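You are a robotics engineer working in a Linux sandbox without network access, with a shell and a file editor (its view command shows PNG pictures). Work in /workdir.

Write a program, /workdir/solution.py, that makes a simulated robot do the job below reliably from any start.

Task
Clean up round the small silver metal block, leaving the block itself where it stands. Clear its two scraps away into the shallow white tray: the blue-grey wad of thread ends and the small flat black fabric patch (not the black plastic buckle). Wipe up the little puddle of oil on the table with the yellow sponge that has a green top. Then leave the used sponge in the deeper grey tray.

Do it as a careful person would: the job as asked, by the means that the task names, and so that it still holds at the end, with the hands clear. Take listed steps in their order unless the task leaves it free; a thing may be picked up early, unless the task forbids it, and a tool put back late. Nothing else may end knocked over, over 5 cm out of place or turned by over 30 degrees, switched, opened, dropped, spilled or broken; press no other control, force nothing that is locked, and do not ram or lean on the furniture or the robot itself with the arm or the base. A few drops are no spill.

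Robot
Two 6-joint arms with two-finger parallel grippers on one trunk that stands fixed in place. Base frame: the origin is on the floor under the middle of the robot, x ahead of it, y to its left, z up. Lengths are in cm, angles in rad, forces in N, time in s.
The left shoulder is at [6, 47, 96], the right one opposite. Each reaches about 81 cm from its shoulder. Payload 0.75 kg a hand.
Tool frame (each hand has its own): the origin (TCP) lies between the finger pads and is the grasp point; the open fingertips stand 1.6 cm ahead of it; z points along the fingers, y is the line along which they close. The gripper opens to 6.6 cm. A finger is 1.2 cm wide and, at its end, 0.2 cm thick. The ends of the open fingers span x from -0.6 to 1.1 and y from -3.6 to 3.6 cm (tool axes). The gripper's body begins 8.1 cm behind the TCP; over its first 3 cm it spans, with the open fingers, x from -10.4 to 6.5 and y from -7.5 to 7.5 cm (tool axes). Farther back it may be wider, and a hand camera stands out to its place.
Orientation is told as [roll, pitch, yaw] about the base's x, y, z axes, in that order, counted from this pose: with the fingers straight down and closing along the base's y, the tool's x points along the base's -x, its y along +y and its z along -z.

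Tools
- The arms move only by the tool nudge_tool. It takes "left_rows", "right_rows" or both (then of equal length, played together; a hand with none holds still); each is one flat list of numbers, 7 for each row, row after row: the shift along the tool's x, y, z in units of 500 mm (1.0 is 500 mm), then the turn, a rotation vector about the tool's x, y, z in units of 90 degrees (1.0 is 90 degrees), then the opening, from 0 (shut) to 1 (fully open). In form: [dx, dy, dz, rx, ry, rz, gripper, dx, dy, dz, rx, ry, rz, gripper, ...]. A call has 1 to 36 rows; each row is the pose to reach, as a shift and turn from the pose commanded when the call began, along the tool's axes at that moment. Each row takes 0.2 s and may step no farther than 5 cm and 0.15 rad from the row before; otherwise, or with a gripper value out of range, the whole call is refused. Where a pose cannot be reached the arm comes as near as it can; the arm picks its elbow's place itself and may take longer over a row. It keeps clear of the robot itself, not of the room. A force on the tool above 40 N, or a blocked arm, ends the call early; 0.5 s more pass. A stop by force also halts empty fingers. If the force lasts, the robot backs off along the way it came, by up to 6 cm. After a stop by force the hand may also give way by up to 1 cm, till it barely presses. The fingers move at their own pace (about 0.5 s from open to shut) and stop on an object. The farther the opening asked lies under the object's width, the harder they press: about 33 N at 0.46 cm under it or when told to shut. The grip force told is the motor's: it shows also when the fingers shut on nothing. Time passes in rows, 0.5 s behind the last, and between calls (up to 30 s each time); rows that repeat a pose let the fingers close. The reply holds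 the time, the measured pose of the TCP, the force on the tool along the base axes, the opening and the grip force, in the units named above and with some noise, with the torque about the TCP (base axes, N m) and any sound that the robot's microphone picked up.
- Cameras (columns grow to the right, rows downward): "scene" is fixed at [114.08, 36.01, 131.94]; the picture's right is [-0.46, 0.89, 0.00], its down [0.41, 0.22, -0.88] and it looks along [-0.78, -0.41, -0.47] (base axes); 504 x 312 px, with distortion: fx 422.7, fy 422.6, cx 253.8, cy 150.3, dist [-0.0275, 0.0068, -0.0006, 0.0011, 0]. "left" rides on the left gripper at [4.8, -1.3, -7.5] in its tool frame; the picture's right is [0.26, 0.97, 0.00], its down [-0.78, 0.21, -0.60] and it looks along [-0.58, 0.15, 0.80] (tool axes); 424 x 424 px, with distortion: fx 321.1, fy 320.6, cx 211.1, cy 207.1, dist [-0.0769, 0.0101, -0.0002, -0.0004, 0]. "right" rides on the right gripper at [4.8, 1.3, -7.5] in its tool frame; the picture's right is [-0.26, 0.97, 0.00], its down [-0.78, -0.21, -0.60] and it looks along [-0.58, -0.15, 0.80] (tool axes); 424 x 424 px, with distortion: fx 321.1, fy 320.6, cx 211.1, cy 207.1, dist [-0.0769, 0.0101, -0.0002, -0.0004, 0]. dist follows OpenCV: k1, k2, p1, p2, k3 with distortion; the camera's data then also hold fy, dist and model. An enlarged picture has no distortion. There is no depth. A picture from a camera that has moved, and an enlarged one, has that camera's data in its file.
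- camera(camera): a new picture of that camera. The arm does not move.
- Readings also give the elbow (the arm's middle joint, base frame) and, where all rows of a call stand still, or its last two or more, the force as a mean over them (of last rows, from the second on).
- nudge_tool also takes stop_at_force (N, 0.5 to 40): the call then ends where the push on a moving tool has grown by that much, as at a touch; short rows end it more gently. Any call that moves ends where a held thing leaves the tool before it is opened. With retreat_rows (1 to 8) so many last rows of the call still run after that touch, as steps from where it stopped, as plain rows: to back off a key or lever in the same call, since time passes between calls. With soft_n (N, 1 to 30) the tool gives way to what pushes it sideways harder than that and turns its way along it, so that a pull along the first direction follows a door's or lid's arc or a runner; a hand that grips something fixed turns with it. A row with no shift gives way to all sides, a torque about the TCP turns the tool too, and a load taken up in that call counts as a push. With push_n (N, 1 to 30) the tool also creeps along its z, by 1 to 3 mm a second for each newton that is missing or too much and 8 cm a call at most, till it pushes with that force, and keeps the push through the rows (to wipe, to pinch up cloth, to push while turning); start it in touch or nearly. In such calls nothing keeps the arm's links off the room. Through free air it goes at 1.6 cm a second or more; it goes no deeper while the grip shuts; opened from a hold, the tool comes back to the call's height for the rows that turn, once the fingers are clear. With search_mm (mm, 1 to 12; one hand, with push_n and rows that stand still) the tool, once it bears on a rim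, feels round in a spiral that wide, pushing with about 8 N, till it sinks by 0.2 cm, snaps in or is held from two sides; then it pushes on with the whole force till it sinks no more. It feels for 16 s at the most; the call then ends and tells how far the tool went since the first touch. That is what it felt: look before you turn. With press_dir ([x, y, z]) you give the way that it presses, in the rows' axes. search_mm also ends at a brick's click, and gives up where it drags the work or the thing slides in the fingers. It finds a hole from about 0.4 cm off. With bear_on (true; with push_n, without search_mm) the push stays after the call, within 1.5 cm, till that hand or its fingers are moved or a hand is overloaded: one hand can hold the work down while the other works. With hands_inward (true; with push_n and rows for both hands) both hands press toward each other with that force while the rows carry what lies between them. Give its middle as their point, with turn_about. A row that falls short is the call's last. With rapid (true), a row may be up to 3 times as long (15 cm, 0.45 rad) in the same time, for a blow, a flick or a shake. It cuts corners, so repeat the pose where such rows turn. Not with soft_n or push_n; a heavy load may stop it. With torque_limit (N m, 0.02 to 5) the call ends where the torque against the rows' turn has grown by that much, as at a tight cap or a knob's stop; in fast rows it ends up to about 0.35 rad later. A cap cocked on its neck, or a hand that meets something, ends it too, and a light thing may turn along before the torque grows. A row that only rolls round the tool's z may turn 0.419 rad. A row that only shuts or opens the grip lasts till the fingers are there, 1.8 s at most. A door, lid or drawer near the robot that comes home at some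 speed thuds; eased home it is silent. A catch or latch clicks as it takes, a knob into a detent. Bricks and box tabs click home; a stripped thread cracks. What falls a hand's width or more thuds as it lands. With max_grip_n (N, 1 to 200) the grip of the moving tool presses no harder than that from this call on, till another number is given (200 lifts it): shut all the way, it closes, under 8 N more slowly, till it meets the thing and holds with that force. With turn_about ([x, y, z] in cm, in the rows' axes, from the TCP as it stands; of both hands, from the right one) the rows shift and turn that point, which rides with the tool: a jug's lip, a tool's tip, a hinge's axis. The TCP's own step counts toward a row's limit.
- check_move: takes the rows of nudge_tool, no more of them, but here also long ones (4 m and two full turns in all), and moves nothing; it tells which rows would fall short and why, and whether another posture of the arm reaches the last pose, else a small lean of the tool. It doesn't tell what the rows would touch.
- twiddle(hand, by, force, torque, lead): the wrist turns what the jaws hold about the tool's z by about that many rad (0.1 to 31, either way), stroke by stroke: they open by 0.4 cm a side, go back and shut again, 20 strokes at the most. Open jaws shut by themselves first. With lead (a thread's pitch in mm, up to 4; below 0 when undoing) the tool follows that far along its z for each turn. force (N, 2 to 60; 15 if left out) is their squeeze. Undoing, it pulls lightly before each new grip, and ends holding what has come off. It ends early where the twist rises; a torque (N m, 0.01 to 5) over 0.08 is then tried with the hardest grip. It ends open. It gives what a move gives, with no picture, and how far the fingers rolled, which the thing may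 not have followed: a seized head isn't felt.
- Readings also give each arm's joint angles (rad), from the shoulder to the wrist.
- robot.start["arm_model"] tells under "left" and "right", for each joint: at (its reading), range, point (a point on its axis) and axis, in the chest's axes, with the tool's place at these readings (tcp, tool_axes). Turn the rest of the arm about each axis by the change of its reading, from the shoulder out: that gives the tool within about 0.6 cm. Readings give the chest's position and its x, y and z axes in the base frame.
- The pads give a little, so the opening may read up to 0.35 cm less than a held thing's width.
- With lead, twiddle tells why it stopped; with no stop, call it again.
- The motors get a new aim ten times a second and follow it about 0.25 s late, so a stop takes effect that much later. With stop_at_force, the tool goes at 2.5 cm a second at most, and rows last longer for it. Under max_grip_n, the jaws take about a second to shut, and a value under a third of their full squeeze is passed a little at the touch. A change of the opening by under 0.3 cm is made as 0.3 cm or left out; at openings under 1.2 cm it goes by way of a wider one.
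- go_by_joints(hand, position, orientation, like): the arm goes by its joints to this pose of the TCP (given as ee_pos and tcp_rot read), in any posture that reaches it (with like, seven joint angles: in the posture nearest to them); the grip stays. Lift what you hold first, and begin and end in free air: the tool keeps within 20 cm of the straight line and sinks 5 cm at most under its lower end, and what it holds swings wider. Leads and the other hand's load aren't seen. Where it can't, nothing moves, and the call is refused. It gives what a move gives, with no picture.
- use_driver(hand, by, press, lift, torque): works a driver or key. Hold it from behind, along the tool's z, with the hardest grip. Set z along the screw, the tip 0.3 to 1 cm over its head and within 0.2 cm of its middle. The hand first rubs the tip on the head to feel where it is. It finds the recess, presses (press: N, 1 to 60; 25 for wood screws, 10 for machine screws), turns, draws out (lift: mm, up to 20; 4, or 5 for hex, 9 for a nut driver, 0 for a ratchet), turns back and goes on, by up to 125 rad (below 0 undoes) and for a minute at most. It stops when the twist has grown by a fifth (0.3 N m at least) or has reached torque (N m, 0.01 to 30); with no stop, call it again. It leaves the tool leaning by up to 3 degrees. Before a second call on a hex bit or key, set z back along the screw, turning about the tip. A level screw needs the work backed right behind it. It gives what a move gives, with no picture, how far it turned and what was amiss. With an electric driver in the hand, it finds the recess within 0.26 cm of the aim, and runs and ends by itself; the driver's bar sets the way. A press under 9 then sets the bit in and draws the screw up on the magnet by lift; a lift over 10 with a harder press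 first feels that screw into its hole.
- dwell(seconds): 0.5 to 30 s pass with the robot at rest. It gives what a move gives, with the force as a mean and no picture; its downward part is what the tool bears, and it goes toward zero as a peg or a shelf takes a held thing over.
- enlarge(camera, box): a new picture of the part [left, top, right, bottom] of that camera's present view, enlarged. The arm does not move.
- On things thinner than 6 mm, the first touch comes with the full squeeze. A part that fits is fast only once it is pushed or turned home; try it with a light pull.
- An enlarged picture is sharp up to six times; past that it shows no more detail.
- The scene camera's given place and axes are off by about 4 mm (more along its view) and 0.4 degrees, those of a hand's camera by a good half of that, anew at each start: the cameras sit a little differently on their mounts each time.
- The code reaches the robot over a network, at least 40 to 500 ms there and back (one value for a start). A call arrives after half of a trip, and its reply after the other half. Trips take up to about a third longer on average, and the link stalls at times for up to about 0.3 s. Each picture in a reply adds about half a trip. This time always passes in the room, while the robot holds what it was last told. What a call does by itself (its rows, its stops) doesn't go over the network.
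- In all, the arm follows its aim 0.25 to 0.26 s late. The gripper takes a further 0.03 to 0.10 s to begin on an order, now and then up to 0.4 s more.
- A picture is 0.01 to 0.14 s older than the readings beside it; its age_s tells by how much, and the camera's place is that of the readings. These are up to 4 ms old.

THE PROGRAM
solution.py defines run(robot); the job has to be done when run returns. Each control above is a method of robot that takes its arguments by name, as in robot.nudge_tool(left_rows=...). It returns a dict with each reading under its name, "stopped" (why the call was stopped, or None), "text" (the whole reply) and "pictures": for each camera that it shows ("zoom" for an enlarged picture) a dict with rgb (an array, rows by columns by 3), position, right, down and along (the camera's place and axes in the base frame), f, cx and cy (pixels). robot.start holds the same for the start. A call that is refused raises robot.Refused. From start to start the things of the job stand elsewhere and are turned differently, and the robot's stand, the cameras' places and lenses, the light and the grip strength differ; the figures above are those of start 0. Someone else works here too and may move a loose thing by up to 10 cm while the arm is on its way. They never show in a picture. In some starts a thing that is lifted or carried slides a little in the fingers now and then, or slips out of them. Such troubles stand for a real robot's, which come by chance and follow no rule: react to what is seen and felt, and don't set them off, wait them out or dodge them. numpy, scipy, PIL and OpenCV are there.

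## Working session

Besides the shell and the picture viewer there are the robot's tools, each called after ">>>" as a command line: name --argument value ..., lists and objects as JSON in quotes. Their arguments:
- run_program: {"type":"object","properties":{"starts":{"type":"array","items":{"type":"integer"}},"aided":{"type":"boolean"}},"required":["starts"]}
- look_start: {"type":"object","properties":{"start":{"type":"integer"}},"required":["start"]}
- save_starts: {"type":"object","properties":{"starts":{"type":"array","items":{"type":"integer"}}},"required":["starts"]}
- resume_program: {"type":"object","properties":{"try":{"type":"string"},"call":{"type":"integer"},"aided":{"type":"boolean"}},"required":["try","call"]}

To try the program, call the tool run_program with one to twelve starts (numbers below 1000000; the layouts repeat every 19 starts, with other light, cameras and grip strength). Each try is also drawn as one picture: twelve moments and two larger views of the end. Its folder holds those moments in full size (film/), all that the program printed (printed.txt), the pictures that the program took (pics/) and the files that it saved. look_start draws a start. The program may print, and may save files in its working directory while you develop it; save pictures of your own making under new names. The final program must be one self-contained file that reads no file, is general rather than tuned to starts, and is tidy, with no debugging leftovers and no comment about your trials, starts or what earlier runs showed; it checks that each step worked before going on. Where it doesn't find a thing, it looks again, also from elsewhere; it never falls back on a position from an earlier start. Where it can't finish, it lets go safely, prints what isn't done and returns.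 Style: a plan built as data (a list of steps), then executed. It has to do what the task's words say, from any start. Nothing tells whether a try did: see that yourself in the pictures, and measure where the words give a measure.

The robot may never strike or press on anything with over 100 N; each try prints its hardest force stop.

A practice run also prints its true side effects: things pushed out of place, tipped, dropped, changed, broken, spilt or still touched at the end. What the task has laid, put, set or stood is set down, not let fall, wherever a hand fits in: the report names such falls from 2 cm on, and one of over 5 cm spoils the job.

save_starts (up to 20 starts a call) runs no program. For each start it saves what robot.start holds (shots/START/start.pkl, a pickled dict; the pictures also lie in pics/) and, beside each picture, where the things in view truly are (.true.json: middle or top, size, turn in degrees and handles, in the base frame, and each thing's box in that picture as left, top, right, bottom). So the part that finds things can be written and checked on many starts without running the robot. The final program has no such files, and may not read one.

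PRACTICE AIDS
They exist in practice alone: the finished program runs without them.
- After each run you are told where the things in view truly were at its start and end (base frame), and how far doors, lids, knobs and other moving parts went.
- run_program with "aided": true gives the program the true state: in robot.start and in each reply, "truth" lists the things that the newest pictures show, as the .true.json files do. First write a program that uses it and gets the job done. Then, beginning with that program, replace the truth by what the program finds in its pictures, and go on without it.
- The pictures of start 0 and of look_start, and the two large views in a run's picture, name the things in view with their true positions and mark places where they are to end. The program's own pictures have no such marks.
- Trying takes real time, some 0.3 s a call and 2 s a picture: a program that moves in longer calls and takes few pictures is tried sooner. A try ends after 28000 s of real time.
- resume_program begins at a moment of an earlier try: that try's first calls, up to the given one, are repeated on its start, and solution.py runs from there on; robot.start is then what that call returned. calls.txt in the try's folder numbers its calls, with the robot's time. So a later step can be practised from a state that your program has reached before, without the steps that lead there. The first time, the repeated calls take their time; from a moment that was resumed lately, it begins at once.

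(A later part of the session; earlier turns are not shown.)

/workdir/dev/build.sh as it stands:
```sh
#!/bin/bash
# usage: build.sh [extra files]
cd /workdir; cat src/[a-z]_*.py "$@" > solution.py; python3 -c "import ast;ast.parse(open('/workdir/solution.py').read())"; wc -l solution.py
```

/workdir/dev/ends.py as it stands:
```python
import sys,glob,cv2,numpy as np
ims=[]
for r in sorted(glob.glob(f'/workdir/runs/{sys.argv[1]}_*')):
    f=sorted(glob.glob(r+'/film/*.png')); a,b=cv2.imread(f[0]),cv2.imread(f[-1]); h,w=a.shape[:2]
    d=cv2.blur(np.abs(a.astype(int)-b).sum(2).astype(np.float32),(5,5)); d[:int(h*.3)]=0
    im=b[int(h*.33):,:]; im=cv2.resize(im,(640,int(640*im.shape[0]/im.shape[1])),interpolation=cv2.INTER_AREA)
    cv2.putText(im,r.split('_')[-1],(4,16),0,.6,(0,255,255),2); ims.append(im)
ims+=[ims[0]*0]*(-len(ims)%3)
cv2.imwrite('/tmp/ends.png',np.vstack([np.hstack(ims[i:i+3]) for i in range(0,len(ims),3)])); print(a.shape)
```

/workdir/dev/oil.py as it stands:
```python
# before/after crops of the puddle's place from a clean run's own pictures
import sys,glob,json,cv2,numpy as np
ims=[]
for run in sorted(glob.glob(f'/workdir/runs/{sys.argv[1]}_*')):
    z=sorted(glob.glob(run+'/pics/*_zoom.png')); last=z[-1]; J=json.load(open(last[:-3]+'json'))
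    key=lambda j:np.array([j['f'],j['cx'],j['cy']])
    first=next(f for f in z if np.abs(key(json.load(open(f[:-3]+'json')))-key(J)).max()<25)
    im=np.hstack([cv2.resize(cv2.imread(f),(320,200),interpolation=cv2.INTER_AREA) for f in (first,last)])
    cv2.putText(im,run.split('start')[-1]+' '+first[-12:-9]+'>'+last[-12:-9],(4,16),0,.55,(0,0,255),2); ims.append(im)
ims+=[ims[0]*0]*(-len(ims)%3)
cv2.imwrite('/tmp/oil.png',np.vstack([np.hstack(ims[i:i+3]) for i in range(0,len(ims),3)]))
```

```bash
cd /workdir && sed -n '/pick sponge/,$p' runs/021_start202/dbg.txt | cut -c1-190 | head -90; echo; ls runs | grep 019; grep -n -B3 -A1 -i "force" runs/019_start50/dbg.txt | cut -c1-260 | head -50
```

```text
## pick sponge cost 2.10 right turn 180 tilt 45
60 t110 r 34 [ 52.61 -14.28  91.46]   F36 w 6.59 0.0 st 0.85 T[46.9, -6.5, 81.6]y-55.0t0 
61 look r sponge True spong 0.66/1.00/0.9 x1 rel [-0.24  0.13 -0.02] [46.96 -6.06 80.    5.32  0.    0.  ] T[46.9, -6.5, 81.6]y-55.0t0
62 t111 r 5 [ 50.31 -10.99  86.85] err [ 0.08 -0.22 -0.06] F10 w 6.59 0.0 st 0.51 T[46.9, -6.5, 81.6]y-55.0t0 
63 look r sponge True spong 0.84/1.00/1.0 x1 rel [-0.01 -0.03  0.05] [46.95 -6.05 80.    5.32  0.    0.  ] T[46.9, -6.5, 81.6]y-55.0t0
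64 t114 r 7 [47.   -6.21 85.62] err [-0.09  0.05 -0.4 ] F31 w 6.59 0.1 st 0.35 T[46.9, -6.5, 81.6]y-55.0t0 
65 look r sponge True spong 0.52/1.00/0.4 x0 rel [-0.04  0.01 -0.02] [46.94 -6.06 80.    5.32  0.    0.  ] T[46.9, -6.5, 81.6]y-55.0t0
## straddle
66 t115 r 4 [46.29 -6.59 86.69] err [-0.09  0.16 -0.07] F27 w 6.59 0.1 st 0.00 T[46.9, -6.5, 81.6]y-55.0t0 
67 t116 r 4 [46.34 -6.72 85.85] err [-0.04  0.03  0.36] F8 w 6.59 0.1 st 0.00 T[46.9, -6.5, 81.6]y-55.0t0 
68 t118 r 3 [46.32 -6.73 85.23] err [-0.05  0.02 -0.03] F15 w 6.59 0.0 st 0.00 T[46.9, -6.5, 81.6]y-55.0t0 
69 t119 r 4 [46.94 -6.35 85.18] err [ 0.07  0.05 -0.08] F26 w 6.59 0.1 st 0.00 T[47.1, -6.4, 81.6]y-56.0t0 
70 t121 r 8 [47.68 -5.9  84.25] err [ 0.03 -0.04  0.03] F32 w 6.59 0.0 st 0.47 T[47.5, -6.2, 81.6]y-55.0t0 
71 t123 r 4 [47.58 -5.92 83.07] err [-0.08 -0.06  0.03] F5 w 6.59 0.0 st 0.47 T[47.5, -6.2, 81.6]y-55.0t0 
72 t124 r 2 [47.54 -5.93 82.8 ] err [-0.12 -0.07 -0.11] F4 w 6.59 0.0 st 0.47 T[47.5, -6.2, 81.6]y-55.0t0 
73 t126 r 3 [47.52 -5.81 82.63]   F4 w 5.1 5.4 st 0.46 T[47.5, -6.1, 81.6]y-56.0t0 
## carry [61.39 -0.63 79.5   3.67  0.    0.  ]
74 t128 r 4 [47.43 -6.06 84.29] err [-0.07 -0.25 -0.34] F32 w 4.83 5.7 st 0.45 T[47.4, -6.4, 83.0]y-56.0t1 
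75 t129 r 2 [47.39 -6.   84.42] err [-0.11 -0.19 -0.21] F20 w 4.83 6.0 st 0.47 T[47.3, -6.3, 83.1]y-55.0t0 
76 t134 r 20 [61.24 -0.6  84.76] err [-0.05  0.09  0.13] F34 w 4.83 5.7 st 0.59 T[61.3, -1.0, 83.4]y-151.0t1 
77 t135 r 4 [61.18 -0.66 83.27] err [-0.12  0.03 -0.29] F5 w 4.83 5.5 st 0.60 T[61.2, -1.1, 81.9]y-151.0t2 
78 t136 r 4 [61.24 -0.58 82.68] err [-0.05  0.11  0.55] F10 w 4.83 5.8 st 0.57 T[61.2, -1.1, 81.6]y-150.0t1 
79 t138 r 3 [61.28 -0.57 82.51] err [-0.02  0.12  0.38] F13 w 4.86 6.6 st 0.55 T[61.2, -1.0, 81.6]y-150.0t0 
80 t138 r 2 [61.37 -0.59 82.44] err [0.07 0.1  0.31] F32 w 4.86 6.9 st 0.57 T[61.2, -1.1, 81.5]y-151.0t0 
81 t146 r 36 [61.72 -0.96 82.62] err [ 0.42 -0.27  0.49] F33 w 4.83 6.3 st 0.57 T[61.7, -1.5, 81.6]y-151.0t1 
82 t147 r 1 [61.71 -0.92 82.63]   F33 w 4.83 5.9 st 0.57 T[61.7, -1.4, 81.6]y-151.0t1 
## carry [51.87 -6.13 79.5   3.67  0.    0.  ]
83 t149 r 5 [61.57 -0.92 83.94] err [-0.16 -0.   -0.94] F8 w 4.83 5.5 st 0.64 T[61.6, -1.4, 82.6]y-151.0t2 
84 t150 r 3 [61.68 -0.88 85.02] err [-0.06  0.04  0.14] F38 w 4.83 5.6 st 0.63 T[61.7, -1.3, 83.7]y-151.0t1 
85 t152 r 7 [51.91 -6.37 84.89] err [ 0.15 -0.18  0.01] F21 w 4.83 5.3 st 0.95 T[51.9, -6.8, 83.5]y-151.0t1 
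86 OIL 0.1 [56.05 -2.27 80.  ]
## carry [59.81 -0.05 79.5   3.49  0.    0.  ]
87 t162 r 7 [59.65 -0.03 85.09] err [-0.05  0.06  0.45] F34 w 4.83 5.6 st 0.59 T[59.7, -0.5, 83.7]y-161.0t1 
88 t163 r 4 [59.7   0.08 83.93] err [-0.    0.17  0.04] F35 w 4.83 5.3 st 0.63 T[59.8, -0.3, 82.6]y-161.0t1 
89 t165 r 4 [59.66  0.03 82.91] err [-0.05  0.11  0.18] F9 w 4.83 5.9 st 0.60 T[59.7, -0.4, 81.6]y-161.0t0 
90 t166 r 3 [59.71  0.1  82.65] err [0.01 0.19 0.51] F23 w 4.86 6.2 st 0.58 T[59.7, -0.3, 81.6]y-161.0t0 
91 t167 r 3 [59.78  0.15 82.55] err [0.08 0.24 0.42] F22 w 4.86 6.0 st 0.61 T[59.7, -0.3, 81.6]y-161.0t0 
92 t168 r 2 [59.79  0.1  82.49] err [0.09 0.19 0.35] F17 w 4.86 5.6 st 0.61 T[59.7, -0.3, 81.6]y-161.0t0 
93 t169 r 2 [59.8   0.11 82.47] err [0.1  0.2  0.33] F17 w 4.86 6.6 st 0.61 T[59.7, -0.3, 81.6]y-161.0t0 
94 t170 r 2 [59.77  0.1  82.59] err [0.07 0.19 0.45] F18 w 4.83 6.4 st 0.61 T[59.7, -0.3, 81.6]y-161.0t0 
95 t171 r 2 [59.74  0.11 82.41] err [0.04 0.2  0.27] F25 w 4.86 6.2 st 0.58 T[59.7, -0.3, 81.5]y-161.0t0 
96 t179 r 36 [59.65  0.01 82.73] err [-0.05  0.1   0.6 ] F33 w 4.83 6.2 st 0.57 T[59.7, -0.4, 81.6]y-161.0t1 
97 t180 r 1 [59.68  0.06 82.74]   F32 w 4.83 6.0 st 0.58 T[59.7, -0.4, 81.6]y-161.0t1 
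## carry [49.47 -3.81 79.5   3.49  0.    0.  ]
98 t181 r 4 [59.61  0.12 84.33] err [-0.08  0.03 -0.31] F10 w 4.83 5.2 st 0.64 T[59.7, -0.3, 83.0]y-161.0t1 
99 t182 r 2 [59.59  0.12 84.7 ] err [-0.1   0.03  0.07] F37 w 4.83 4.9 st 0.62 T[59.7, -0.3, 83.3]y-161.0t1 
100 t184 r 7 [49.5  -3.89 84.55] err [ 0.13 -0.04 -0.08] F22 w 4.83 5.3 st 0.44 T[49.5, -4.3, 83.2]y-161.0t2 
101 OIL 0.0 
## carry [44.   3.  80.   3.4  0.   0. ]
102 t188 r 6 [43.78  2.91 84.87] err [-0.11 -0.07  0.24] F22 w 4.83 5.3 st 0.00 T[43.9, 2.5, 83.6]y-166.0t1 
## put [44.   3.  80.   3.4  0.   0. ]
103 t190 r 3 [43.83  3.02 83.78] err [-0.06  0.05 -0.05] F22 w 4.83 5.1 st 0.00 T[43.9, 2.6, 82.5]y-166.0t1 
104 t191 r 4 [43.93  3.24 82.82] err [0.04 0.27 0.18] F6 w 4.83 6.0 st 0.00 T[44.0, 2.9, 81.6]y-166.0t0 
105 t192 r 3 [43.79  3.12 82.97] err [-0.14 -0.13 -0.65] F17 w 4.83 5.7 st 0.00 T[43.9, 2.7, 81.7]y-166.0t1 
106 t193 r 2 [44.    3.14 83.56] err [ 0.07 -0.11 -0.06] F16 w 4.83 5.9 st 0.00 T[44.1, 2.8, 82.3]y-166.0t1 
107 t194 r 3 [43.98  3.18 83.76]   F19 w 6.59 0.1 st 0.00 T[44.3, 2.9, 81.6]y-166.0t0 
108 t196 r 3 [44.04  3.14 83.89]   F12 w 5.32 2.8 st 0.00 T[44.3, 2.8, 81.6]y-166.0t0 
109 t197 r 2 [43.92  3.32 84.19] err [-0.01  0.07 -0.23] F9 w 5.32 2.9 st 0.00 T[44.2, 3.0, 81.9]y-165.0t1 
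110 t198 r 3 [43.95  3.36 84.36]   F7 w 6.59 0.0 st 0.00 T[44.3, 3.0, 81.6]y-166.0t0 
111 t201 r 3 [43.97  3.4  84.62]   F9 w 5.27 1.5 st 0.00 T[44.3, 3.1, 81.7]y-166.0t0 
112 t202 r 2 [44.    3.34 84.98] err [ 0.07  0.09 -0.24] F25 w 5.27 1.1 st 0.00 T[44.4, 3.1, 82.0]y-166.0t0 
113 t203 r 3 [43.93  3.27 84.97]   F18 w 6.56 0.1 st 0.00 T[44.4, 3.0, 81.6]y-166.0t0 
114 t205 r 3 [44.02  3.24 85.08]   F20 w 5.4 1.0 st 0.00 T[44.4, 3.0, 81.6]y-166.0t0 
115 t206 r 3 [43.99  3.23 85.08]   F18 w 6.59 0.0 st 0.00 T[44.5, 3.0, 81.6]y-166.0t0 
116 t208 r 4 [44.02  3.34 86.6 ] err [ 0.09  0.1  -0.12] F9 w 6.59 0.1 st 0.00 T[44.5, 3.0, 81.6]y-166.0t0 
117 t214 r 28 [ 24.1  -29.03 107.68]   F14 w 6.59 0.0 st 0.00 T[44.5, 3.0, 81.6]y-166.0t0 
118 adopt sponge True spong 0.88/0.99/1.0 x1 [44.49  3.51 79.99 -2.89  0.    0.  ] T[44.5, 3.0, 81.6]y-166.0t0
## pick sponge cost 0.20 left turn 180 tilt 40
119 t220 l 27 [33.94  0.5  92.17]   F10 w 6.59 0.1 st 0.00 T[44.5, 3.0, 81.6]y-166.0t0 
120 look l sponge True grey  0.46/0.90/0.4 x6 | spong 0.83/1.00/1.0 x1 rel [0.74 0.23 1.53] [44.67  3.2  80.   -2.89  0.    0.  ] T[44.5, 3.0, 81.6]y-166.0t0
121 t222 l 5 [38.97  1.8  86.88] err [-0.21  0.02 -0.05] F18 w 6.59 0.1 st 0.00 T[44.5, 3.0, 81.6]y-166.0t0 
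122 look l sponge True spong 0.79/1.00/0.9 x1 rel [-0.03 -0.12  0.05] [44.72  3.17 80.   -2.89  0.    0.  ] T[44.5, 3.0, 81.6]y-166.0t0
123 t224 l 7 [44.58  3.12 86.1 ] err [ 0.04 -0.01  0.07] F21 w 6.59 0.0 st 0.00 T[44.5, 3.0, 81.6]y-166.0t0 
124 look l sponge True spong 0.48/1.00/0.3 x0 rel [ 0.01 -0.08  0.01] [44.76  3.15 80.   -2.89  0.    0.  ] T[44.5, 3.0, 81.6]y-166.0t0
## straddle
125 t226 l 4 [44.24  3.9  86.38] err [-0.13 -0.05 -0.39] F23 w 6.59 0.1 st 0.00 T[44.5, 3.0, 81.6]y-166.0t0 
126 t227 l 2 [44.39  3.98 86.77] err [ 0.02  0.03 -0.01] F22 w 6.59 0.1 st 0.00 T[44.5, 3.0, 81.6]y-166.0t0 
127 t228 l 4 [44.49  3.94 85.84] err [ 0.12 -0.01  0.28] F7 w 6.59 0.0 st 0.00 T[44.5, 3.0, 81.6]y-166.0t0 
128 t230 l 3 [44.49  3.97 85.33] err [0.12 0.02 0.05] F6 w 6.59 0.0 st 0.00 T[44.5, 3.0, 81.6]y-166.0t0 
129 t231 l 4 [44.64  3.43 85.19] err [ 0.11  0.06 -0.09] F19 w 6.59 0.1 st 0.00 T[44.5, 3.0, 81.6]y-166.0t0 
130 t233 l 8 [44.72  2.37 84.48] err [-0.04 -0.06  0.25] F24 w 6.59 0.0 st 0.00 T[44.5, 2.4, 81.6]y-166.0t0 
131 t234 l 4 [44.73  2.42 83.06] err [-0.03 -0.01 -0.22] F10 w 6.59 0.1 st 0.00 T[44.5, 2.4, 81.6]y-166.0t0 
132 t238 l 3 [44.7   2.38 83.02]   F13 w 4.75 5.2 st 0.00 T[44.5, 2.3, 81.6]y-166.0t0 
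133 adopt grey tray True grey  0.82/1.00/0.8 x0 [58.76 19.81 80.01  0.53  0.    0.  ] T[58.5, 19.6, 81.7]y120.0t0
## carry [58.76 19.81 80.36  3.67  0.    0.  ]
134 t241 l 9 [44.69  2.27 88.08] err [-0.   -0.14 -0.45] F9 w 4.35 5.0 st 0.05 T[44.6, 2.3, 86.4]y-166.0t0 
135 t242 l 2 [44.55  2.47 88.47] err [-0.14  0.07 -0.06] F28 w 4.35 5.6 st 0.00 T[44.4, 2.4, 86.8]y-166.0t1 
136 t245 l 13 [58.51 19.62 88.87] err [-0.03 -0.07  0.34] F22 w 4.35 5.4 st 0.00 T[58.3, 19.8, 87.0]y-150.0t1 
137 adopt grey tray True grey  0.68/1.00/0.6 x0 [58.77 19.8  80.01  0.53  0.    0.  ] T[58.5, 19.6, 81.7]y120.0t0
## put [58.76 19.81 80.36  3.67  0.    0.  ]

019_start43
019_start49
019_start50
019_start51
019_start54
019_start55
019_start56
019_start57
263-## carry [51.24 -8.1  79.5   3.84  0.    0.  ]
264-230 t420 r 4 [59.86 -1.21 84.83] err [-0.1  -0.06 -0.33] F13 w 4.32 5.5 st 0.98 T[59.7, -1.3, 83.1]y-142.0t15 
265-231 t421 r 2 [59.88 -1.14 84.9 ] err [-0.08  0.   -0.26] F30 w 4.32 5.6 st 0.99 T[59.7, -1.3, 83.1]y-142.0t15 
266:232 t422 r 7 [59.74 -1.28 85.68] err [8.53 6.85 0.52] F37 w 4.32 5.4 st 0.87 T[59.6, -1.4, 83.9]y-142.0t15 stopped in row 2 (right hand): the force on the tool passed its limit at 40 N (the readings are from after the stop); the commanded pose is now the m
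267-233 t424 r 7 [51.13 -8.43 83.91]   F23 w 4.32 5.6 st 0.56 T[51.0, -8.5, 82.2]y-142.0t14 
--
269-## carry [59.67 -1.03 79.5   3.84  0.    0.  ]
270-235 t432 r 5 [50.96 -8.33 85.83] err [-0.11  0.13 -0.3 ] F14 w 4.32 5.4 st 0.50 T[50.8, -8.5, 84.1]y-142.0t16 
271-236 t434 r 7 [59.72 -0.65 86.92] err [0.08 0.41 0.79] F33 w 4.32 5.8 st 1.05 T[59.6, -0.8, 85.1]y-142.0t15 
272:237 t435 r 4 [59.44 -0.89 85.24] err [-0.2   0.16 -0.48] F27 w 4.32 5.6 st 0.93 T[59.3, -1.0, 83.5]y-142.0t15 stopped in row 4 (right hand): the force on the tool passed its limit at 40 N (the readings are from after the stop); the commanded pose is now th
273-238 t436 r 4 [59.59 -0.84 84.06] err [-0.06  0.21  0.02] F8 w 4.32 5.8 st 0.94 T[59.5, -1.0, 82.3]y-141.0t15 
--
372-325 t609 r 1 [61.89 -0.83 83.17]   F33 w 4.2 5.9 st 0.64 T[61.8, -0.9, 82.1]y-151.0t18 
373-## carry [52.11 -6.42 79.5   3.67  0.    0.  ]
374-326 t610 r 4 [61.84 -0.84 84.48] err [-0.08 -0.03 -0.42] F10 w 4.17 5.3 st 0.71 T[61.7, -0.8, 82.9]y-152.0t24 
375:327 t612 r 2 [61.86 -0.83 84.94] err [-0.06 -0.02  0.04] F14 w 4.17 5.2 st 0.69 T[61.8, -0.8, 83.3]y-153.0t24 stopped in row 2 (right hand): the force on the tool passed its limit at 40 N (the readings are from after the stop); the commanded pose is now th
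376-328 t613 r 2 [61.84 -0.82 84.89]   F23 w 4.17 5.5 st 0.70 T[61.7, -0.8, 83.2]y-153.0t24 
--
391-342 t644 r 1 [62.15 -1.2  83.18]   F33 w 4.2 6.5 st 0.60 T[62.0, -1.2, 82.1]y-151.0t18 
392-## carry [52.11 -6.47 79.5   3.67  0.    0.  ]
393-343 t645 r 4 [62.18 -1.09 84.4 ] err [-0.01  0.07 -0.49] F7 w 4.17 5.1 st 0.72 T[62.1, -1.1, 82.8]y-152.0t24 
394:344 t647 r 2 [62.2  -1.22 84.83] err [ 0.01 -0.05 -0.06] F12 w 4.17 5.2 st 0.70 T[62.1, -1.2, 83.2]y-152.0t25 stopped in row 2 (right hand): the force on the tool passed its limit at 40 N (the readings are from after the stop); the commanded pose is now th
395-345 t648 r 2 [62.21 -1.22 84.83]   F15 w 4.17 5.6 st 0.70 T[62.1, -1.2, 83.2]y-152.0t24 
```

```bash
cd /workdir && dev/build.sh dev/wrap.py dev/ex_slip.py
```

```text
1715 solution.py
```

>>> run_program --starts '[57,50]' --aided true

```text
start 57: the program ran to its end; ended at 375 s after 237 calls; force stops 0; side effects: none; picture: runs/022_start57/film.png
truly, at the start (base frame, cm): wad of thread ends middle [64.8, -9.0, 83.7], turned 0.0 degrees; drip tray top [56.6, -31.6, 80.3], turned 99.0 degrees; hook patch middle [58.5, -9.0, 82.5], turned 0.0 degrees; sponge middle [44.1, -2.9, 81.6]; empty grey tray top [47.0, 24.8, 80.3], turned -74.0 degrees; drip tray middle [56.6, -31.6, 80.9], turned 99.0 degrees; silica gel cassette middle [62.0, -9.0, 81.1], turned 0.0 degrees; empty grey tray middle [47.0, 24.8, 81.7], turned -74.0 degrees
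truly, at the end (base frame, cm): wad of thread ends middle [60.6, -34.4, 81.9]; drip tray top [56.6, -31.6, 80.3], turned 99.0 degrees; hook patch middle [55.2, -28.1, 80.7], turned 28.0 degrees; sponge middle [47.3, 25.2, 82.0], turned 21.0 degrees; empty grey tray top [47.0, 24.8, 80.3], turned -74.0 degrees; empty grey tray middle [47.0, 24.8, 81.7], turned -74.0 degrees; drip tray middle [56.6, -31.6, 80.9], turned 99.0 degrees
truly, parts that move: first tote near latch turns from 0 (shut) to 75 (open) degrees: -0 at the start, -0 to -0 on the way, -0 at the end; second tote near latch turns from 0 (shut) to 75 (open) degrees: -0 at the start, -0 to -0 on the way, -0 at the end
DROP wad [{'name': 'wad of thread ends', 'centre': [60.6, -34.4, 81.9], 'corners': [[61.0, -30.6, 81.9], [57.6, -32.0, 81.9], [60.2, -38.3, 81.9], [63.6, -36.9, 81.9]], 'top_z': 83.3}]
Trying to put the wad of thread ends in the white tray: the right arm was stopped: the held thing left the tool.
DROP patch [{'name': 'hook patch', 'centre': [55.5, -24.4, 81.5], 'size': [5.0, 4.0, 0.6], 'yaw': 34.0, 'tilt': 17, 'foot_top_z': [80.4, 82.7]}]
Trying to put the fabric patch in the white tray: the right arm was stopped: the held thing left the tool.
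DROP sponge [{'name': 'sponge', 'centre': [52.3, 6.5, 81.6], 'size': [9.5, 6.5, 3.2], 'yaw': -27.0, 'tilt': 0, 'foot_top_z': [80.0, 83.2]}]
Trying to wipe up the oil: the left arm was stopped: the held thing left the tool.
The job is done.

start 50: the program ran to its end; ended at 459 s after 285 calls; force stops 0; side effects: none; picture: runs/022_start50/film.png
truly, at the start (base frame, cm): wad of thread ends middle [64.8, -14.0, 83.7], turned 0.0 degrees; drip tray top [55.0, -34.5, 80.3], turned 165.0 degrees; hook patch middle [58.5, -14.0, 82.5], turned 0.0 degrees; sponge middle [46.9, -6.5, 81.6]; empty grey tray top [58.5, 19.6, 80.3], turned 120.0 degrees; drip tray middle [55.0, -34.5, 80.9], turned 165.0 degrees; silica gel cassette middle [62.0, -14.0, 81.1], turned 0.0 degrees; empty grey tray middle [58.5, 19.6, 81.7], turned 120.0 degrees
truly, at the end (base frame, cm): wad of thread ends middle [52.3, -32.8, 81.9]; drip tray top [55.0, -34.5, 80.3], turned 165.0 degrees; hook patch middle [59.4, -37.8, 80.7], turned -108.0 degrees; sponge middle [58.5, 19.5, 82.0], turned 30.0 degrees; empty grey tray top [58.5, 19.6, 80.3], turned 120.0 degrees; drip tray middle [55.0, -34.5, 80.9], turned 165.0 degrees; empty grey tray middle [58.5, 19.6, 81.7], turned 120.0 degrees
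truly, parts that move: first tote near latch turns from 0 (shut) to 75 (open) degrees: -0 at the start, -0 to -0 on the way, -0 at the end
DROP wad [{'name': 'wad of thread ends', 'centre': [65.4, -15.9, 83.7], 'corners': [[62.3, -13.6, 83.7], [61.8, -17.2, 83.7], [68.5, -18.1, 83.7], [69.0, -14.6, 83.7]], 'top_z': 85.1}]
Trying to put the wad of thread ends in the white tray: the right arm was stopped: the held thing left the tool.
DROP patch [{'name': 'hook patch', 'centre': [58.6, -20.1, 80.3], 'size': [5.0, 4.0, 0.6], 'yaw': 3.0, 'tilt': 0, 'foot_top_z': [80.0, 80.6]}]
Trying to put the fabric patch in the white tray: the right arm was stopped: the held thing left the tool.
DROP sponge [{'name': 'sponge', 'centre': [58.4, -3.2, 81.6], 'size': [9.5, 6.5, 3.2], 'yaw': -126.0, 'tilt': 0, 'foot_top_z': [80.0, 83.2]}]
Trying to wipe up the oil: the right arm was stopped: the held thing left the tool.
Trying to put the sponge in the grey tray: the sponge has rolled over in the fingers.
The job is done.
```

```bash
cd /workdir && dev/build.sh && cmp solution.py /tmp/final_020.py && echo "clean build restored"; for s in 57 50; do echo == $s; grep -n "DROP\|^!!\|OIL\|## pick\|free_hands" runs/022_start$s/dbg.txt | cut -c1-150; done
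```

```text
1604 solution.py
clean build restored
== 57
16:## pick wad cost 1.27 right turn 10 tilt 50
31:>> DROP wad 13 15 T[60.6, -34.4, 81.9]y112^83.3
33:!! carry the right arm was stopped: the held thing left the tool
34:## free_hands
46:## pick patch cost 1.04 right turn 5 tilt 30
60:>> DROP patch 8 11 T[55.5, -24.4, 81.5]y34.0t17
62:!! carry the right arm was stopped: the held thing left the tool
63:## free_hands
80:## pick patch cost 0.73 right turn 270 tilt 20
103:99 OIL 20.4 [60.9   3.72 80.  ]
104:100 OIL 22.9 [60.76  3.92 80.  ]
105:101 OIL 22.9 [60.75  3.92 80.  ]
106:## pick sponge cost 0.62 right turn 0 tilt 30
138:## pick sponge cost 2.02 left turn 180 tilt 40
168:>> DROP sponge 5 7 T[52.3, 6.5, 81.6]y-27.0t0
170:!! carry the left arm was stopped: the held thing left the tool
171:## free_hands
186:174 OIL 0.0 
187:## pick sponge cost 2.36 left turn 180 tilt 40
221:205 OIL 0.0 
251:237 OIL 0.0 
== 50
16:## pick wad cost 0.83 right turn 0 tilt 45
31:>> DROP wad 1 13 T[65.4, -15.9, 83.7]y172^85.1
33:!! carry the right arm was stopped: the held thing left the tool
34:## free_hands
46:## pick wad cost 0.80 right turn 0 tilt 45
70:## pick patch cost 0.86 right turn 0 tilt 25
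85:>> DROP patch 3 13 T[58.6, -20.1, 80.3]y3.0t0
87:!! carry the right arm was stopped: the held thing left the tool
88:## free_hands
100:## pick patch cost 1.04 right turn 85 tilt 20
123:110 OIL 21.1 [60.01 -1.38 80.  ]
124:111 OIL 23.6 [60.18 -1.47 80.  ]
125:112 OIL 23.5 [60.18 -1.49 80.  ]
126:## pick sponge cost 1.93 right turn 180 tilt 45
146:>> DROP sponge 13 19 T[58.4, -3.2, 81.6]y-126.0t0
148:!! carry the right arm was stopped: the held thing left the tool
149:## free_hands
166:148 OIL 0.0 
167:## pick sponge cost 2.10 right turn 180 tilt 40
204:182 OIL 0.0 
205:## free_hands
230:## pick sponge cost 0.78 right turn 0 tilt 40
268:## pick sponge cost 0.92 left turn 180 tilt 35
317:285 OIL 0.0 
```

```bash
cd /workdir && cmp solution.py /tmp/final_020.py && echo clean && tail -5 solution.py
```

```text
clean
            with suppress(Trouble, robot.Refused):
                job.free_hands()
            print('Not done: ' + '; '.join(words for words, _, _ in PLAN[index:]) + '.')
            return
    print('The job is done.')
```

>>> run_program --starts '[212,213,214,215,216,217,218,221,228,226,230,4321]' --aided false

```text
start 212: the program ran to its end; ended at 178 s after 123 calls; force stops 0; side effects: none; picture: runs/023_start212/film.png
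truly, at the start (base frame, cm): wad of thread ends middle [64.8, -9.0, 83.7], turned 0.0 degrees; drip tray top [68.4, -30.8, 80.3], turned 99.0 degrees; hook patch middle [58.5, -9.0, 82.5], turned 0.0 degrees; sponge middle [46.9, 2.7, 81.6]; empty grey tray top [58.9, 23.3, 80.3], turned -150.0 degrees; silica gel cassette middle [62.0, -9.0, 81.1], turned 0.0 degrees; empty grey tray middle [58.9, 23.3, 81.7], turned -150.0 degrees; drip tray middle [68.4, -30.8, 80.9], turned 99.0 degrees
truly, at the end (base frame, cm): wad of thread ends middle [69.2, -34.1, 81.9]; drip tray top [68.4, -30.8, 80.3], turned 99.0 degrees; hook patch middle [67.1, -26.4, 80.7], turned 24.0 degrees; sponge middle [58.8, 23.7, 82.0], turned -62.0 degrees; empty grey tray top [58.8, 23.3, 80.3], turned -150.0 degrees; empty grey tray middle [58.8, 23.3, 81.7], turned -150.0 degrees
truly, parts that move: first tote near latch turns from 0 (shut) to 75 (open) degrees: -0 at the start, -0 to -0 on the way, -0 at the end
The job is done.

start 213: the program ran to its end; ended at 195 s after 131 calls; force stops 0; side effects: none; picture: runs/023_start213/film.png
truly, at the start (base frame, cm): wad of thread ends middle [64.8, -9.0, 83.7], turned 0.0 degrees; drip tray top [61.0, -28.7, 80.3], turned -127.0 degrees; hook patch middle [58.5, -9.0, 82.5], turned 0.0 degrees; sponge middle [47.9, -0.4, 81.6]; empty grey tray top [47.8, 24.3, 80.3], turned 164.0 degrees; empty grey tray middle [47.8, 24.3, 81.7], turned 164.0 degrees; silica gel cassette middle [62.0, -9.0, 81.1], turned 0.0 degrees; drip tray middle [61.0, -28.7, 80.9], turned -127.0 degrees
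truly, at the end (base frame, cm): wad of thread ends middle [62.6, -24.9, 81.9]; hook patch middle [60.8, -32.6, 80.7], turned -27.0 degrees; sponge middle [48.1, 24.2, 82.0], turned 77.0 degrees; empty grey tray top [47.8, 24.3, 80.3], turned 164.0 degrees; empty grey tray middle [47.8, 24.3, 81.7], turned 164.0 degrees
truly, parts that move: first tote near latch turns from 0 (shut) to 75 (open) degrees: -0 at the start, -0 to -0 on the way, -0 at the end
The job is done.

start 214: the program ran to its end; ended at 206 s after 121 calls; force stops 0; side effects: none; picture: runs/023_start214/film.png
truly, at the start (base frame, cm): wad of thread ends middle [64.8, -9.0, 83.7], turned 0.0 degrees; drip tray top [57.0, -28.7, 80.3], turned 168.0 degrees; hook patch middle [58.5, -9.0, 82.5], turned 0.0 degrees; sponge middle [44.3, -7.4, 81.6]; empty grey tray top [57.1, 26.6, 80.3], turned -69.0 degrees; marker pen middle [60.0, -79.0, 80.9], turned 0.0 degrees; foam panel middle [53.1, -96.0, 80.5], turned 0.0 degrees; pen middle [63.5, -58.0, 80.5], turned -17.0 degrees; empty grey tray middle [57.1, 26.6, 81.7], turned -69.0 degrees
truly, at the end (base frame, cm): wad of thread ends middle [54.3, -27.2, 81.9]; drip tray top [57.0, -28.7, 80.3], turned 167.0 degrees; hook patch middle [60.6, -31.8, 80.7], turned 67.0 degrees; sponge middle [57.3, 26.5, 82.0], turned 16.0 degrees; empty grey tray top [57.1, 26.6, 80.3], turned -69.0 degrees; empty grey tray middle [57.1, 26.6, 81.7], turned -69.0 degrees; drip tray middle [57.0, -28.7, 80.9], turned 167.0 degrees
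truly, parts that move: first tote near latch turns from 0 (shut) to 75 (open) degrees: -0 at the start, -0 to -0 on the way, -0 at the end
The job is done.

start 215: the program ran to its end; ended at 246 s after 129 calls; force stops 0; side effects: none; picture: runs/023_start215/film.png
truly, at the start (base frame, cm): wad of thread ends middle [64.8, -9.0, 83.7], turned 0.0 degrees; drip tray top [65.9, -24.3, 80.3], turned 81.0 degrees; hook patch middle [58.5, -9.0, 82.5], turned 0.0 degrees; sponge middle [47.9, 0.0, 81.6]; empty grey tray top [53.0, 21.0, 80.3], turned 104.0 degrees; empty grey tray middle [53.0, 21.0, 81.7], turned 104.0 degrees; silica gel cassette middle [62.0, -9.0, 81.1], turned 0.0 degrees
truly, at the end (base frame, cm): wad of thread ends middle [66.6, -20.4, 81.9]; drip tray top [65.9, -24.3, 80.3], turned 81.0 degrees; hook patch middle [67.2, -28.7, 80.7], turned -9.0 degrees; sponge middle [52.9, 21.2, 82.0], turned 14.0 degrees; empty grey tray top [53.2, 20.9, 80.3], turned 104.0 degrees; empty grey tray middle [53.2, 20.9, 81.7], turned 104.0 degrees
truly, parts that move: first tote near latch turns from 0 (shut) to 75 (open) degrees: -0 at the start, -0 to -0 on the way, -0 at the end
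The job is done.

start 216: the program ran to its end; ended at 289 s after 143 calls; force stops 0; side effects: none; picture: runs/023_start216/film.png
truly, at the start (base frame, cm): wad of thread ends middle [64.8, -9.0, 83.7], turned 0.0 degrees; drip tray top [48.3, -28.5, 80.3], turned -118.0 degrees; hook patch middle [58.5, -9.0, 82.5], turned 0.0 degrees; sponge middle [47.4, -5.4, 81.6]; empty grey tray top [48.8, 20.9, 80.3], turned -12.0 degrees; drip tray middle [48.3, -28.5, 80.9], turned -118.0 degrees; silica gel cassette middle [62.0, -9.0, 81.1], turned 0.0 degrees; empty grey tray middle [48.8, 20.9, 81.7], turned -12.0 degrees
truly, at the end (base frame, cm): wad of thread ends middle [51.1, -25.6, 81.9]; drip tray top [48.3, -28.5, 80.3], turned -118.0 degrees; hook patch middle [45.0, -31.0, 80.7], turned -28.0 degrees; sponge middle [49.0, 21.1, 82.0], turned -101.0 degrees; empty grey tray top [49.0, 20.8, 80.3], turned -12.0 degrees; drip tray middle [48.3, -28.5, 80.9], turned -118.0 degrees; empty grey tray middle [49.0, 20.8, 81.7], turned -12.0 degrees
truly, parts that move: first tote near latch turns from 0 (shut) to 75 (open) degrees: -0 at the start, -0 to -0 on the way, -0 at the end
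The job is done.

start 217: the program ran to its end; ended at 235 s after 152 calls; force stops 0; side effects: none; picture: runs/023_start217/film.png
truly, at the start (base frame, cm): wad of thread ends middle [64.8, -14.0, 83.7], turned 0.0 degrees; drip tray top [55.3, -35.6, 80.3], turned 99.0 degrees; hook patch middle [58.5, -14.0, 82.5], turned 0.0 degrees; sponge middle [47.0, -10.3, 81.6]; empty grey tray top [46.0, 8.9, 80.3], turned -94.0 degrees; empty grey tray middle [46.0, 8.9, 81.7], turned -94.0 degrees; drip tray middle [55.3, -35.6, 80.9], turned 99.0 degrees; silica gel cassette middle [62.0, -14.0, 81.1], turned 0.0 degrees
truly, at the end (base frame, cm): wad of thread ends middle [55.7, -38.7, 81.9]; drip tray top [55.3, -35.6, 80.3], turned 99.0 degrees; hook patch middle [56.8, -31.6, 80.7], turned -32.0 degrees; sponge middle [45.0, 9.3, 82.0], turned -7.0 degrees; empty grey tray top [46.0, 8.9, 80.3], turned -94.0 degrees; empty grey tray middle [46.0, 8.9, 81.7], turned -94.0 degrees; drip tray middle [55.3, -35.6, 80.9], turned 99.0 degrees
truly, parts that move: first tote near latch turns from 0 (shut) to 75 (open) degrees: -0 at the start, -0 to -0 on the way, -0 at the end
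The job is done.

start 218: the program ran to its end; ended at 193 s after 119 calls; force stops 0; side effects: none; picture: runs/023_start218/film.png
truly, at the start (base frame, cm): wad of thread ends middle [64.8, -9.0, 83.7], turned 0.0 degrees; drip tray top [60.5, -30.2, 80.3], turned 84.0 degrees; hook patch middle [58.5, -9.0, 82.5], turned 0.0 degrees; sponge middle [46.4, 10.8, 81.6]; empty grey tray top [52.9, 29.5, 80.3], turned -16.0 degrees; silica gel cassette middle [62.0, -9.0, 81.1], turned 0.0 degrees; drip tray middle [60.5, -30.2, 80.9], turned 84.0 degrees; empty grey tray middle [52.9, 29.5, 81.7], turned -16.0 degrees
truly, at the end (base frame, cm): wad of thread ends middle [61.3, -27.3, 81.9]; drip tray top [60.5, -30.2, 80.3], turned 84.0 degrees; hook patch middle [58.6, -34.4, 80.7], turned -16.0 degrees; sponge middle [53.0, 28.6, 82.0], turned 81.0 degrees; empty grey tray middle [52.9, 29.5, 81.7], turned -16.0 degrees
truly, parts that move: first tote near latch turns from 0 (shut) to 75 (open) degrees: -0 at the start, -0 to -0 on the way, -0 at the end
The job is done.

start 221: the program ran to its end; ended at 251 s after 162 calls; force stops 0; side effects: none; picture: runs/023_start221/film.png
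truly, at the start (base frame, cm): wad of thread ends middle [64.8, -14.0, 83.7], turned 0.0 degrees; drip tray top [55.0, -34.5, 80.3], turned 165.0 degrees; hook patch middle [58.5, -14.0, 82.5], turned 0.0 degrees; sponge middle [46.9, -6.5, 81.6]; empty grey tray top [58.5, 19.6, 80.3], turned 120.0 degrees; drip tray middle [55.0, -34.5, 80.9], turned 165.0 degrees; silica gel cassette middle [62.0, -14.0, 81.1], turned 0.0 degrees; empty grey tray middle [58.5, 19.6, 81.7], turned 120.0 degrees
truly, at the end (base frame, cm): wad of thread ends middle [52.2, -33.1, 81.9]; drip tray top [55.0, -34.5, 80.3], turned 165.0 degrees; hook patch middle [60.8, -34.3, 80.7], turned -15.0 degrees; sponge middle [58.6, 20.1, 82.0], turned -147.0 degrees; empty grey tray top [58.9, 19.6, 80.3], turned 120.0 degrees; drip tray middle [55.0, -34.5, 80.9], turned 165.0 degrees
truly, parts that move: first tote near latch turns from 0 (shut) to 75 (open) degrees: -0 at the start, -0 to -0 on the way, -0 at the end
The job is done.

start 228: the program ran to its end; ended at 260 s after 150 calls; force stops 0; side effects: none; picture: runs/023_start228/film.png
truly, at the start (base frame, cm): wad of thread ends middle [64.8, -9.0, 83.7], turned 0.0 degrees; drip tray top [56.6, -31.6, 80.3], turned 99.0 degrees; hook patch middle [58.5, -9.0, 82.5], turned 0.0 degrees; sponge middle [44.1, -2.9, 81.6]; empty grey tray top [47.0, 24.8, 80.3], turned -74.0 degrees; empty grey tray middle [47.0, 24.8, 81.7], turned -74.0 degrees; marker pen middle [60.0, -79.0, 80.9], turned 0.0 degrees; foam panel middle [53.1, -96.0, 80.5], turned 0.0 degrees
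truly, at the end (base frame, cm): wad of thread ends middle [58.0, -34.9, 81.9]; drip tray top [56.6, -31.6, 80.3], turned 99.0 degrees; hook patch middle [53.9, -27.5, 80.7], turned -81.0 degrees; sponge middle [47.5, 25.4, 82.0], turned 19.0 degrees; empty grey tray top [47.0, 24.8, 80.3], turned -74.0 degrees; empty grey tray middle [47.0, 24.8, 81.7], turned -74.0 degrees; drip tray middle [56.6, -31.6, 80.9], turned 99.0 degrees
truly, parts that move: first tote near latch turns from 0 (shut) to 75 (open) degrees: -0 at the start, -0 to -0 on the way, -0 at the end; second tote near latch turns from 0 (shut) to 75 (open) degrees: -0 at the start, -0 to -0 on the way, -0 at the end
The job is done.

start 226: the program ran to its end; ended at 238 s after 142 calls; force stops 0; side effects: none; picture: runs/023_start226/film.png
truly, at the start (base frame, cm): wad of thread ends middle [64.8, -9.0, 83.7], turned 0.0 degrees; drip tray top [68.4, -27.5, 80.3], turned -36.0 degrees; hook patch middle [58.5, -9.0, 82.5], turned 0.0 degrees; sponge middle [45.7, -5.4, 81.6]; empty grey tray top [47.0, 28.4, 80.3], turned -162.0 degrees; silica gel cassette middle [62.0, -9.0, 81.1], turned 0.0 degrees; empty grey tray middle [47.0, 28.4, 81.7], turned -162.0 degrees; drip tray middle [68.4, -27.5, 80.9], turned -36.0 degrees
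truly, at the end (base frame, cm): wad of thread ends middle [65.7, -25.0, 81.9]; drip tray top [68.4, -27.5, 80.3], turned -36.0 degrees; hook patch middle [70.7, -32.1, 80.7], turned 44.0 degrees; sponge middle [47.6, 28.6, 82.0], turned 106.0 degrees; empty grey tray middle [47.4, 28.3, 81.7], turned -161.0 degrees
truly, parts that move: first tote near latch turns from 0 (shut) to 75 (open) degrees: -0 at the start, -0 to -0 on the way, -0 at the end
The job is done.

start 230: the program ran to its end; ended at 233 s after 124 calls; force stops 0; side effects: none; picture: runs/023_start230/film.png
truly, at the start (base frame, cm): wad of thread ends middle [64.8, -9.0, 83.7], turned 0.0 degrees; drip tray top [60.4, -32.1, 80.3], turned 8.0 degrees; hook patch middle [58.5, -9.0, 82.5], turned 0.0 degrees; sponge middle [45.4, -0.8, 81.6]; empty grey tray top [50.0, 22.6, 80.3], turned 162.0 degrees; empty grey tray middle [50.0, 22.6, 81.7], turned 162.0 degrees; silica gel cassette middle [62.0, -9.0, 81.1], turned 0.0 degrees
truly, at the end (base frame, cm): wad of thread ends middle [57.6, -32.8, 81.9]; drip tray top [60.4, -32.1, 80.3], turned 8.0 degrees; hook patch middle [66.1, -32.9, 80.7], turned 2.0 degrees; sponge middle [50.2, 21.7, 82.0], turned 76.0 degrees; empty grey tray top [50.0, 22.6, 80.3], turned 162.0 degrees; empty grey tray middle [50.0, 22.6, 81.7], turned 162.0 degrees
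truly, parts that move: first tote near latch turns from 0 (shut) to 75 (open) degrees: -0 at the start, -0 to -0 on the way, -0 at the end
The job is done.

start 4321: the program ran to its end; ended at 311 s after 155 calls; force stops 0; side effects: none; picture: runs/023_start4321/film.png
truly, at the start (base frame, cm): wad of thread ends middle [64.8, -14.0, 83.7], turned 0.0 degrees; drip tray top [55.3, -35.6, 80.3], turned 99.0 degrees; hook patch middle [58.5, -14.0, 82.5], turned 0.0 degrees; sponge middle [47.0, -10.3, 81.6]; empty grey tray top [46.0, 8.9, 80.3], turned -94.0 degrees; empty grey tray middle [46.0, 8.9, 81.7], turned -94.0 degrees; drip tray middle [55.3, -35.6, 80.9], turned 99.0 degrees; silica gel cassette middle [62.0, -14.0, 81.1], turned 0.0 degrees
truly, at the end (base frame, cm): wad of thread ends middle [55.1, -32.9, 81.9]; hook patch middle [54.7, -41.3, 80.7], turned 8.0 degrees; sponge middle [46.5, 9.1, 82.0], turned -19.0 degrees; empty grey tray top [46.0, 8.9, 80.3], turned -94.0 degrees; empty grey tray middle [46.0, 8.9, 81.7], turned -94.0 degrees; drip tray middle [55.3, -35.6, 80.9], turned 99.0 degrees
truly, parts that move: first tote near latch turns from 0 (shut) to 75 (open) degrees: -0 at the start, -0 to -0 on the way, -0 at the end
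The job is done.
```

```bash
cd /workdir && python3 dev/ends.py 023 && python3 dev/oil.py 023 && cmp solution.py /tmp/final_020.py && cmp solution.py runs/023_start212/solution.py && echo "same clean file" && grep -n -i "open(\|pickle\|truth\|dbg\|imwrite\|print(" solution.py
```

```text
(400, 640, 3)
same clean file
1130:def footprint(name):
1140:    underside = footprint(hold.name) @ tilted(hold.grasp.turn, hold.grasp.tilt) + hold.offset
1198:    rim = placed(footprint(name), pose)
1205:    return -outside(placed(footprint(name), pose), world[tray], np.array(KINDS[tray].size) - 1.2).max()
1598:                print(f'Trying to {words}: {trouble}.')
1602:            print('Not done: ' + '; '.join(words for words, _, _ in PLAN[index:]) + '.')
1604:    print('The job is done.')
```

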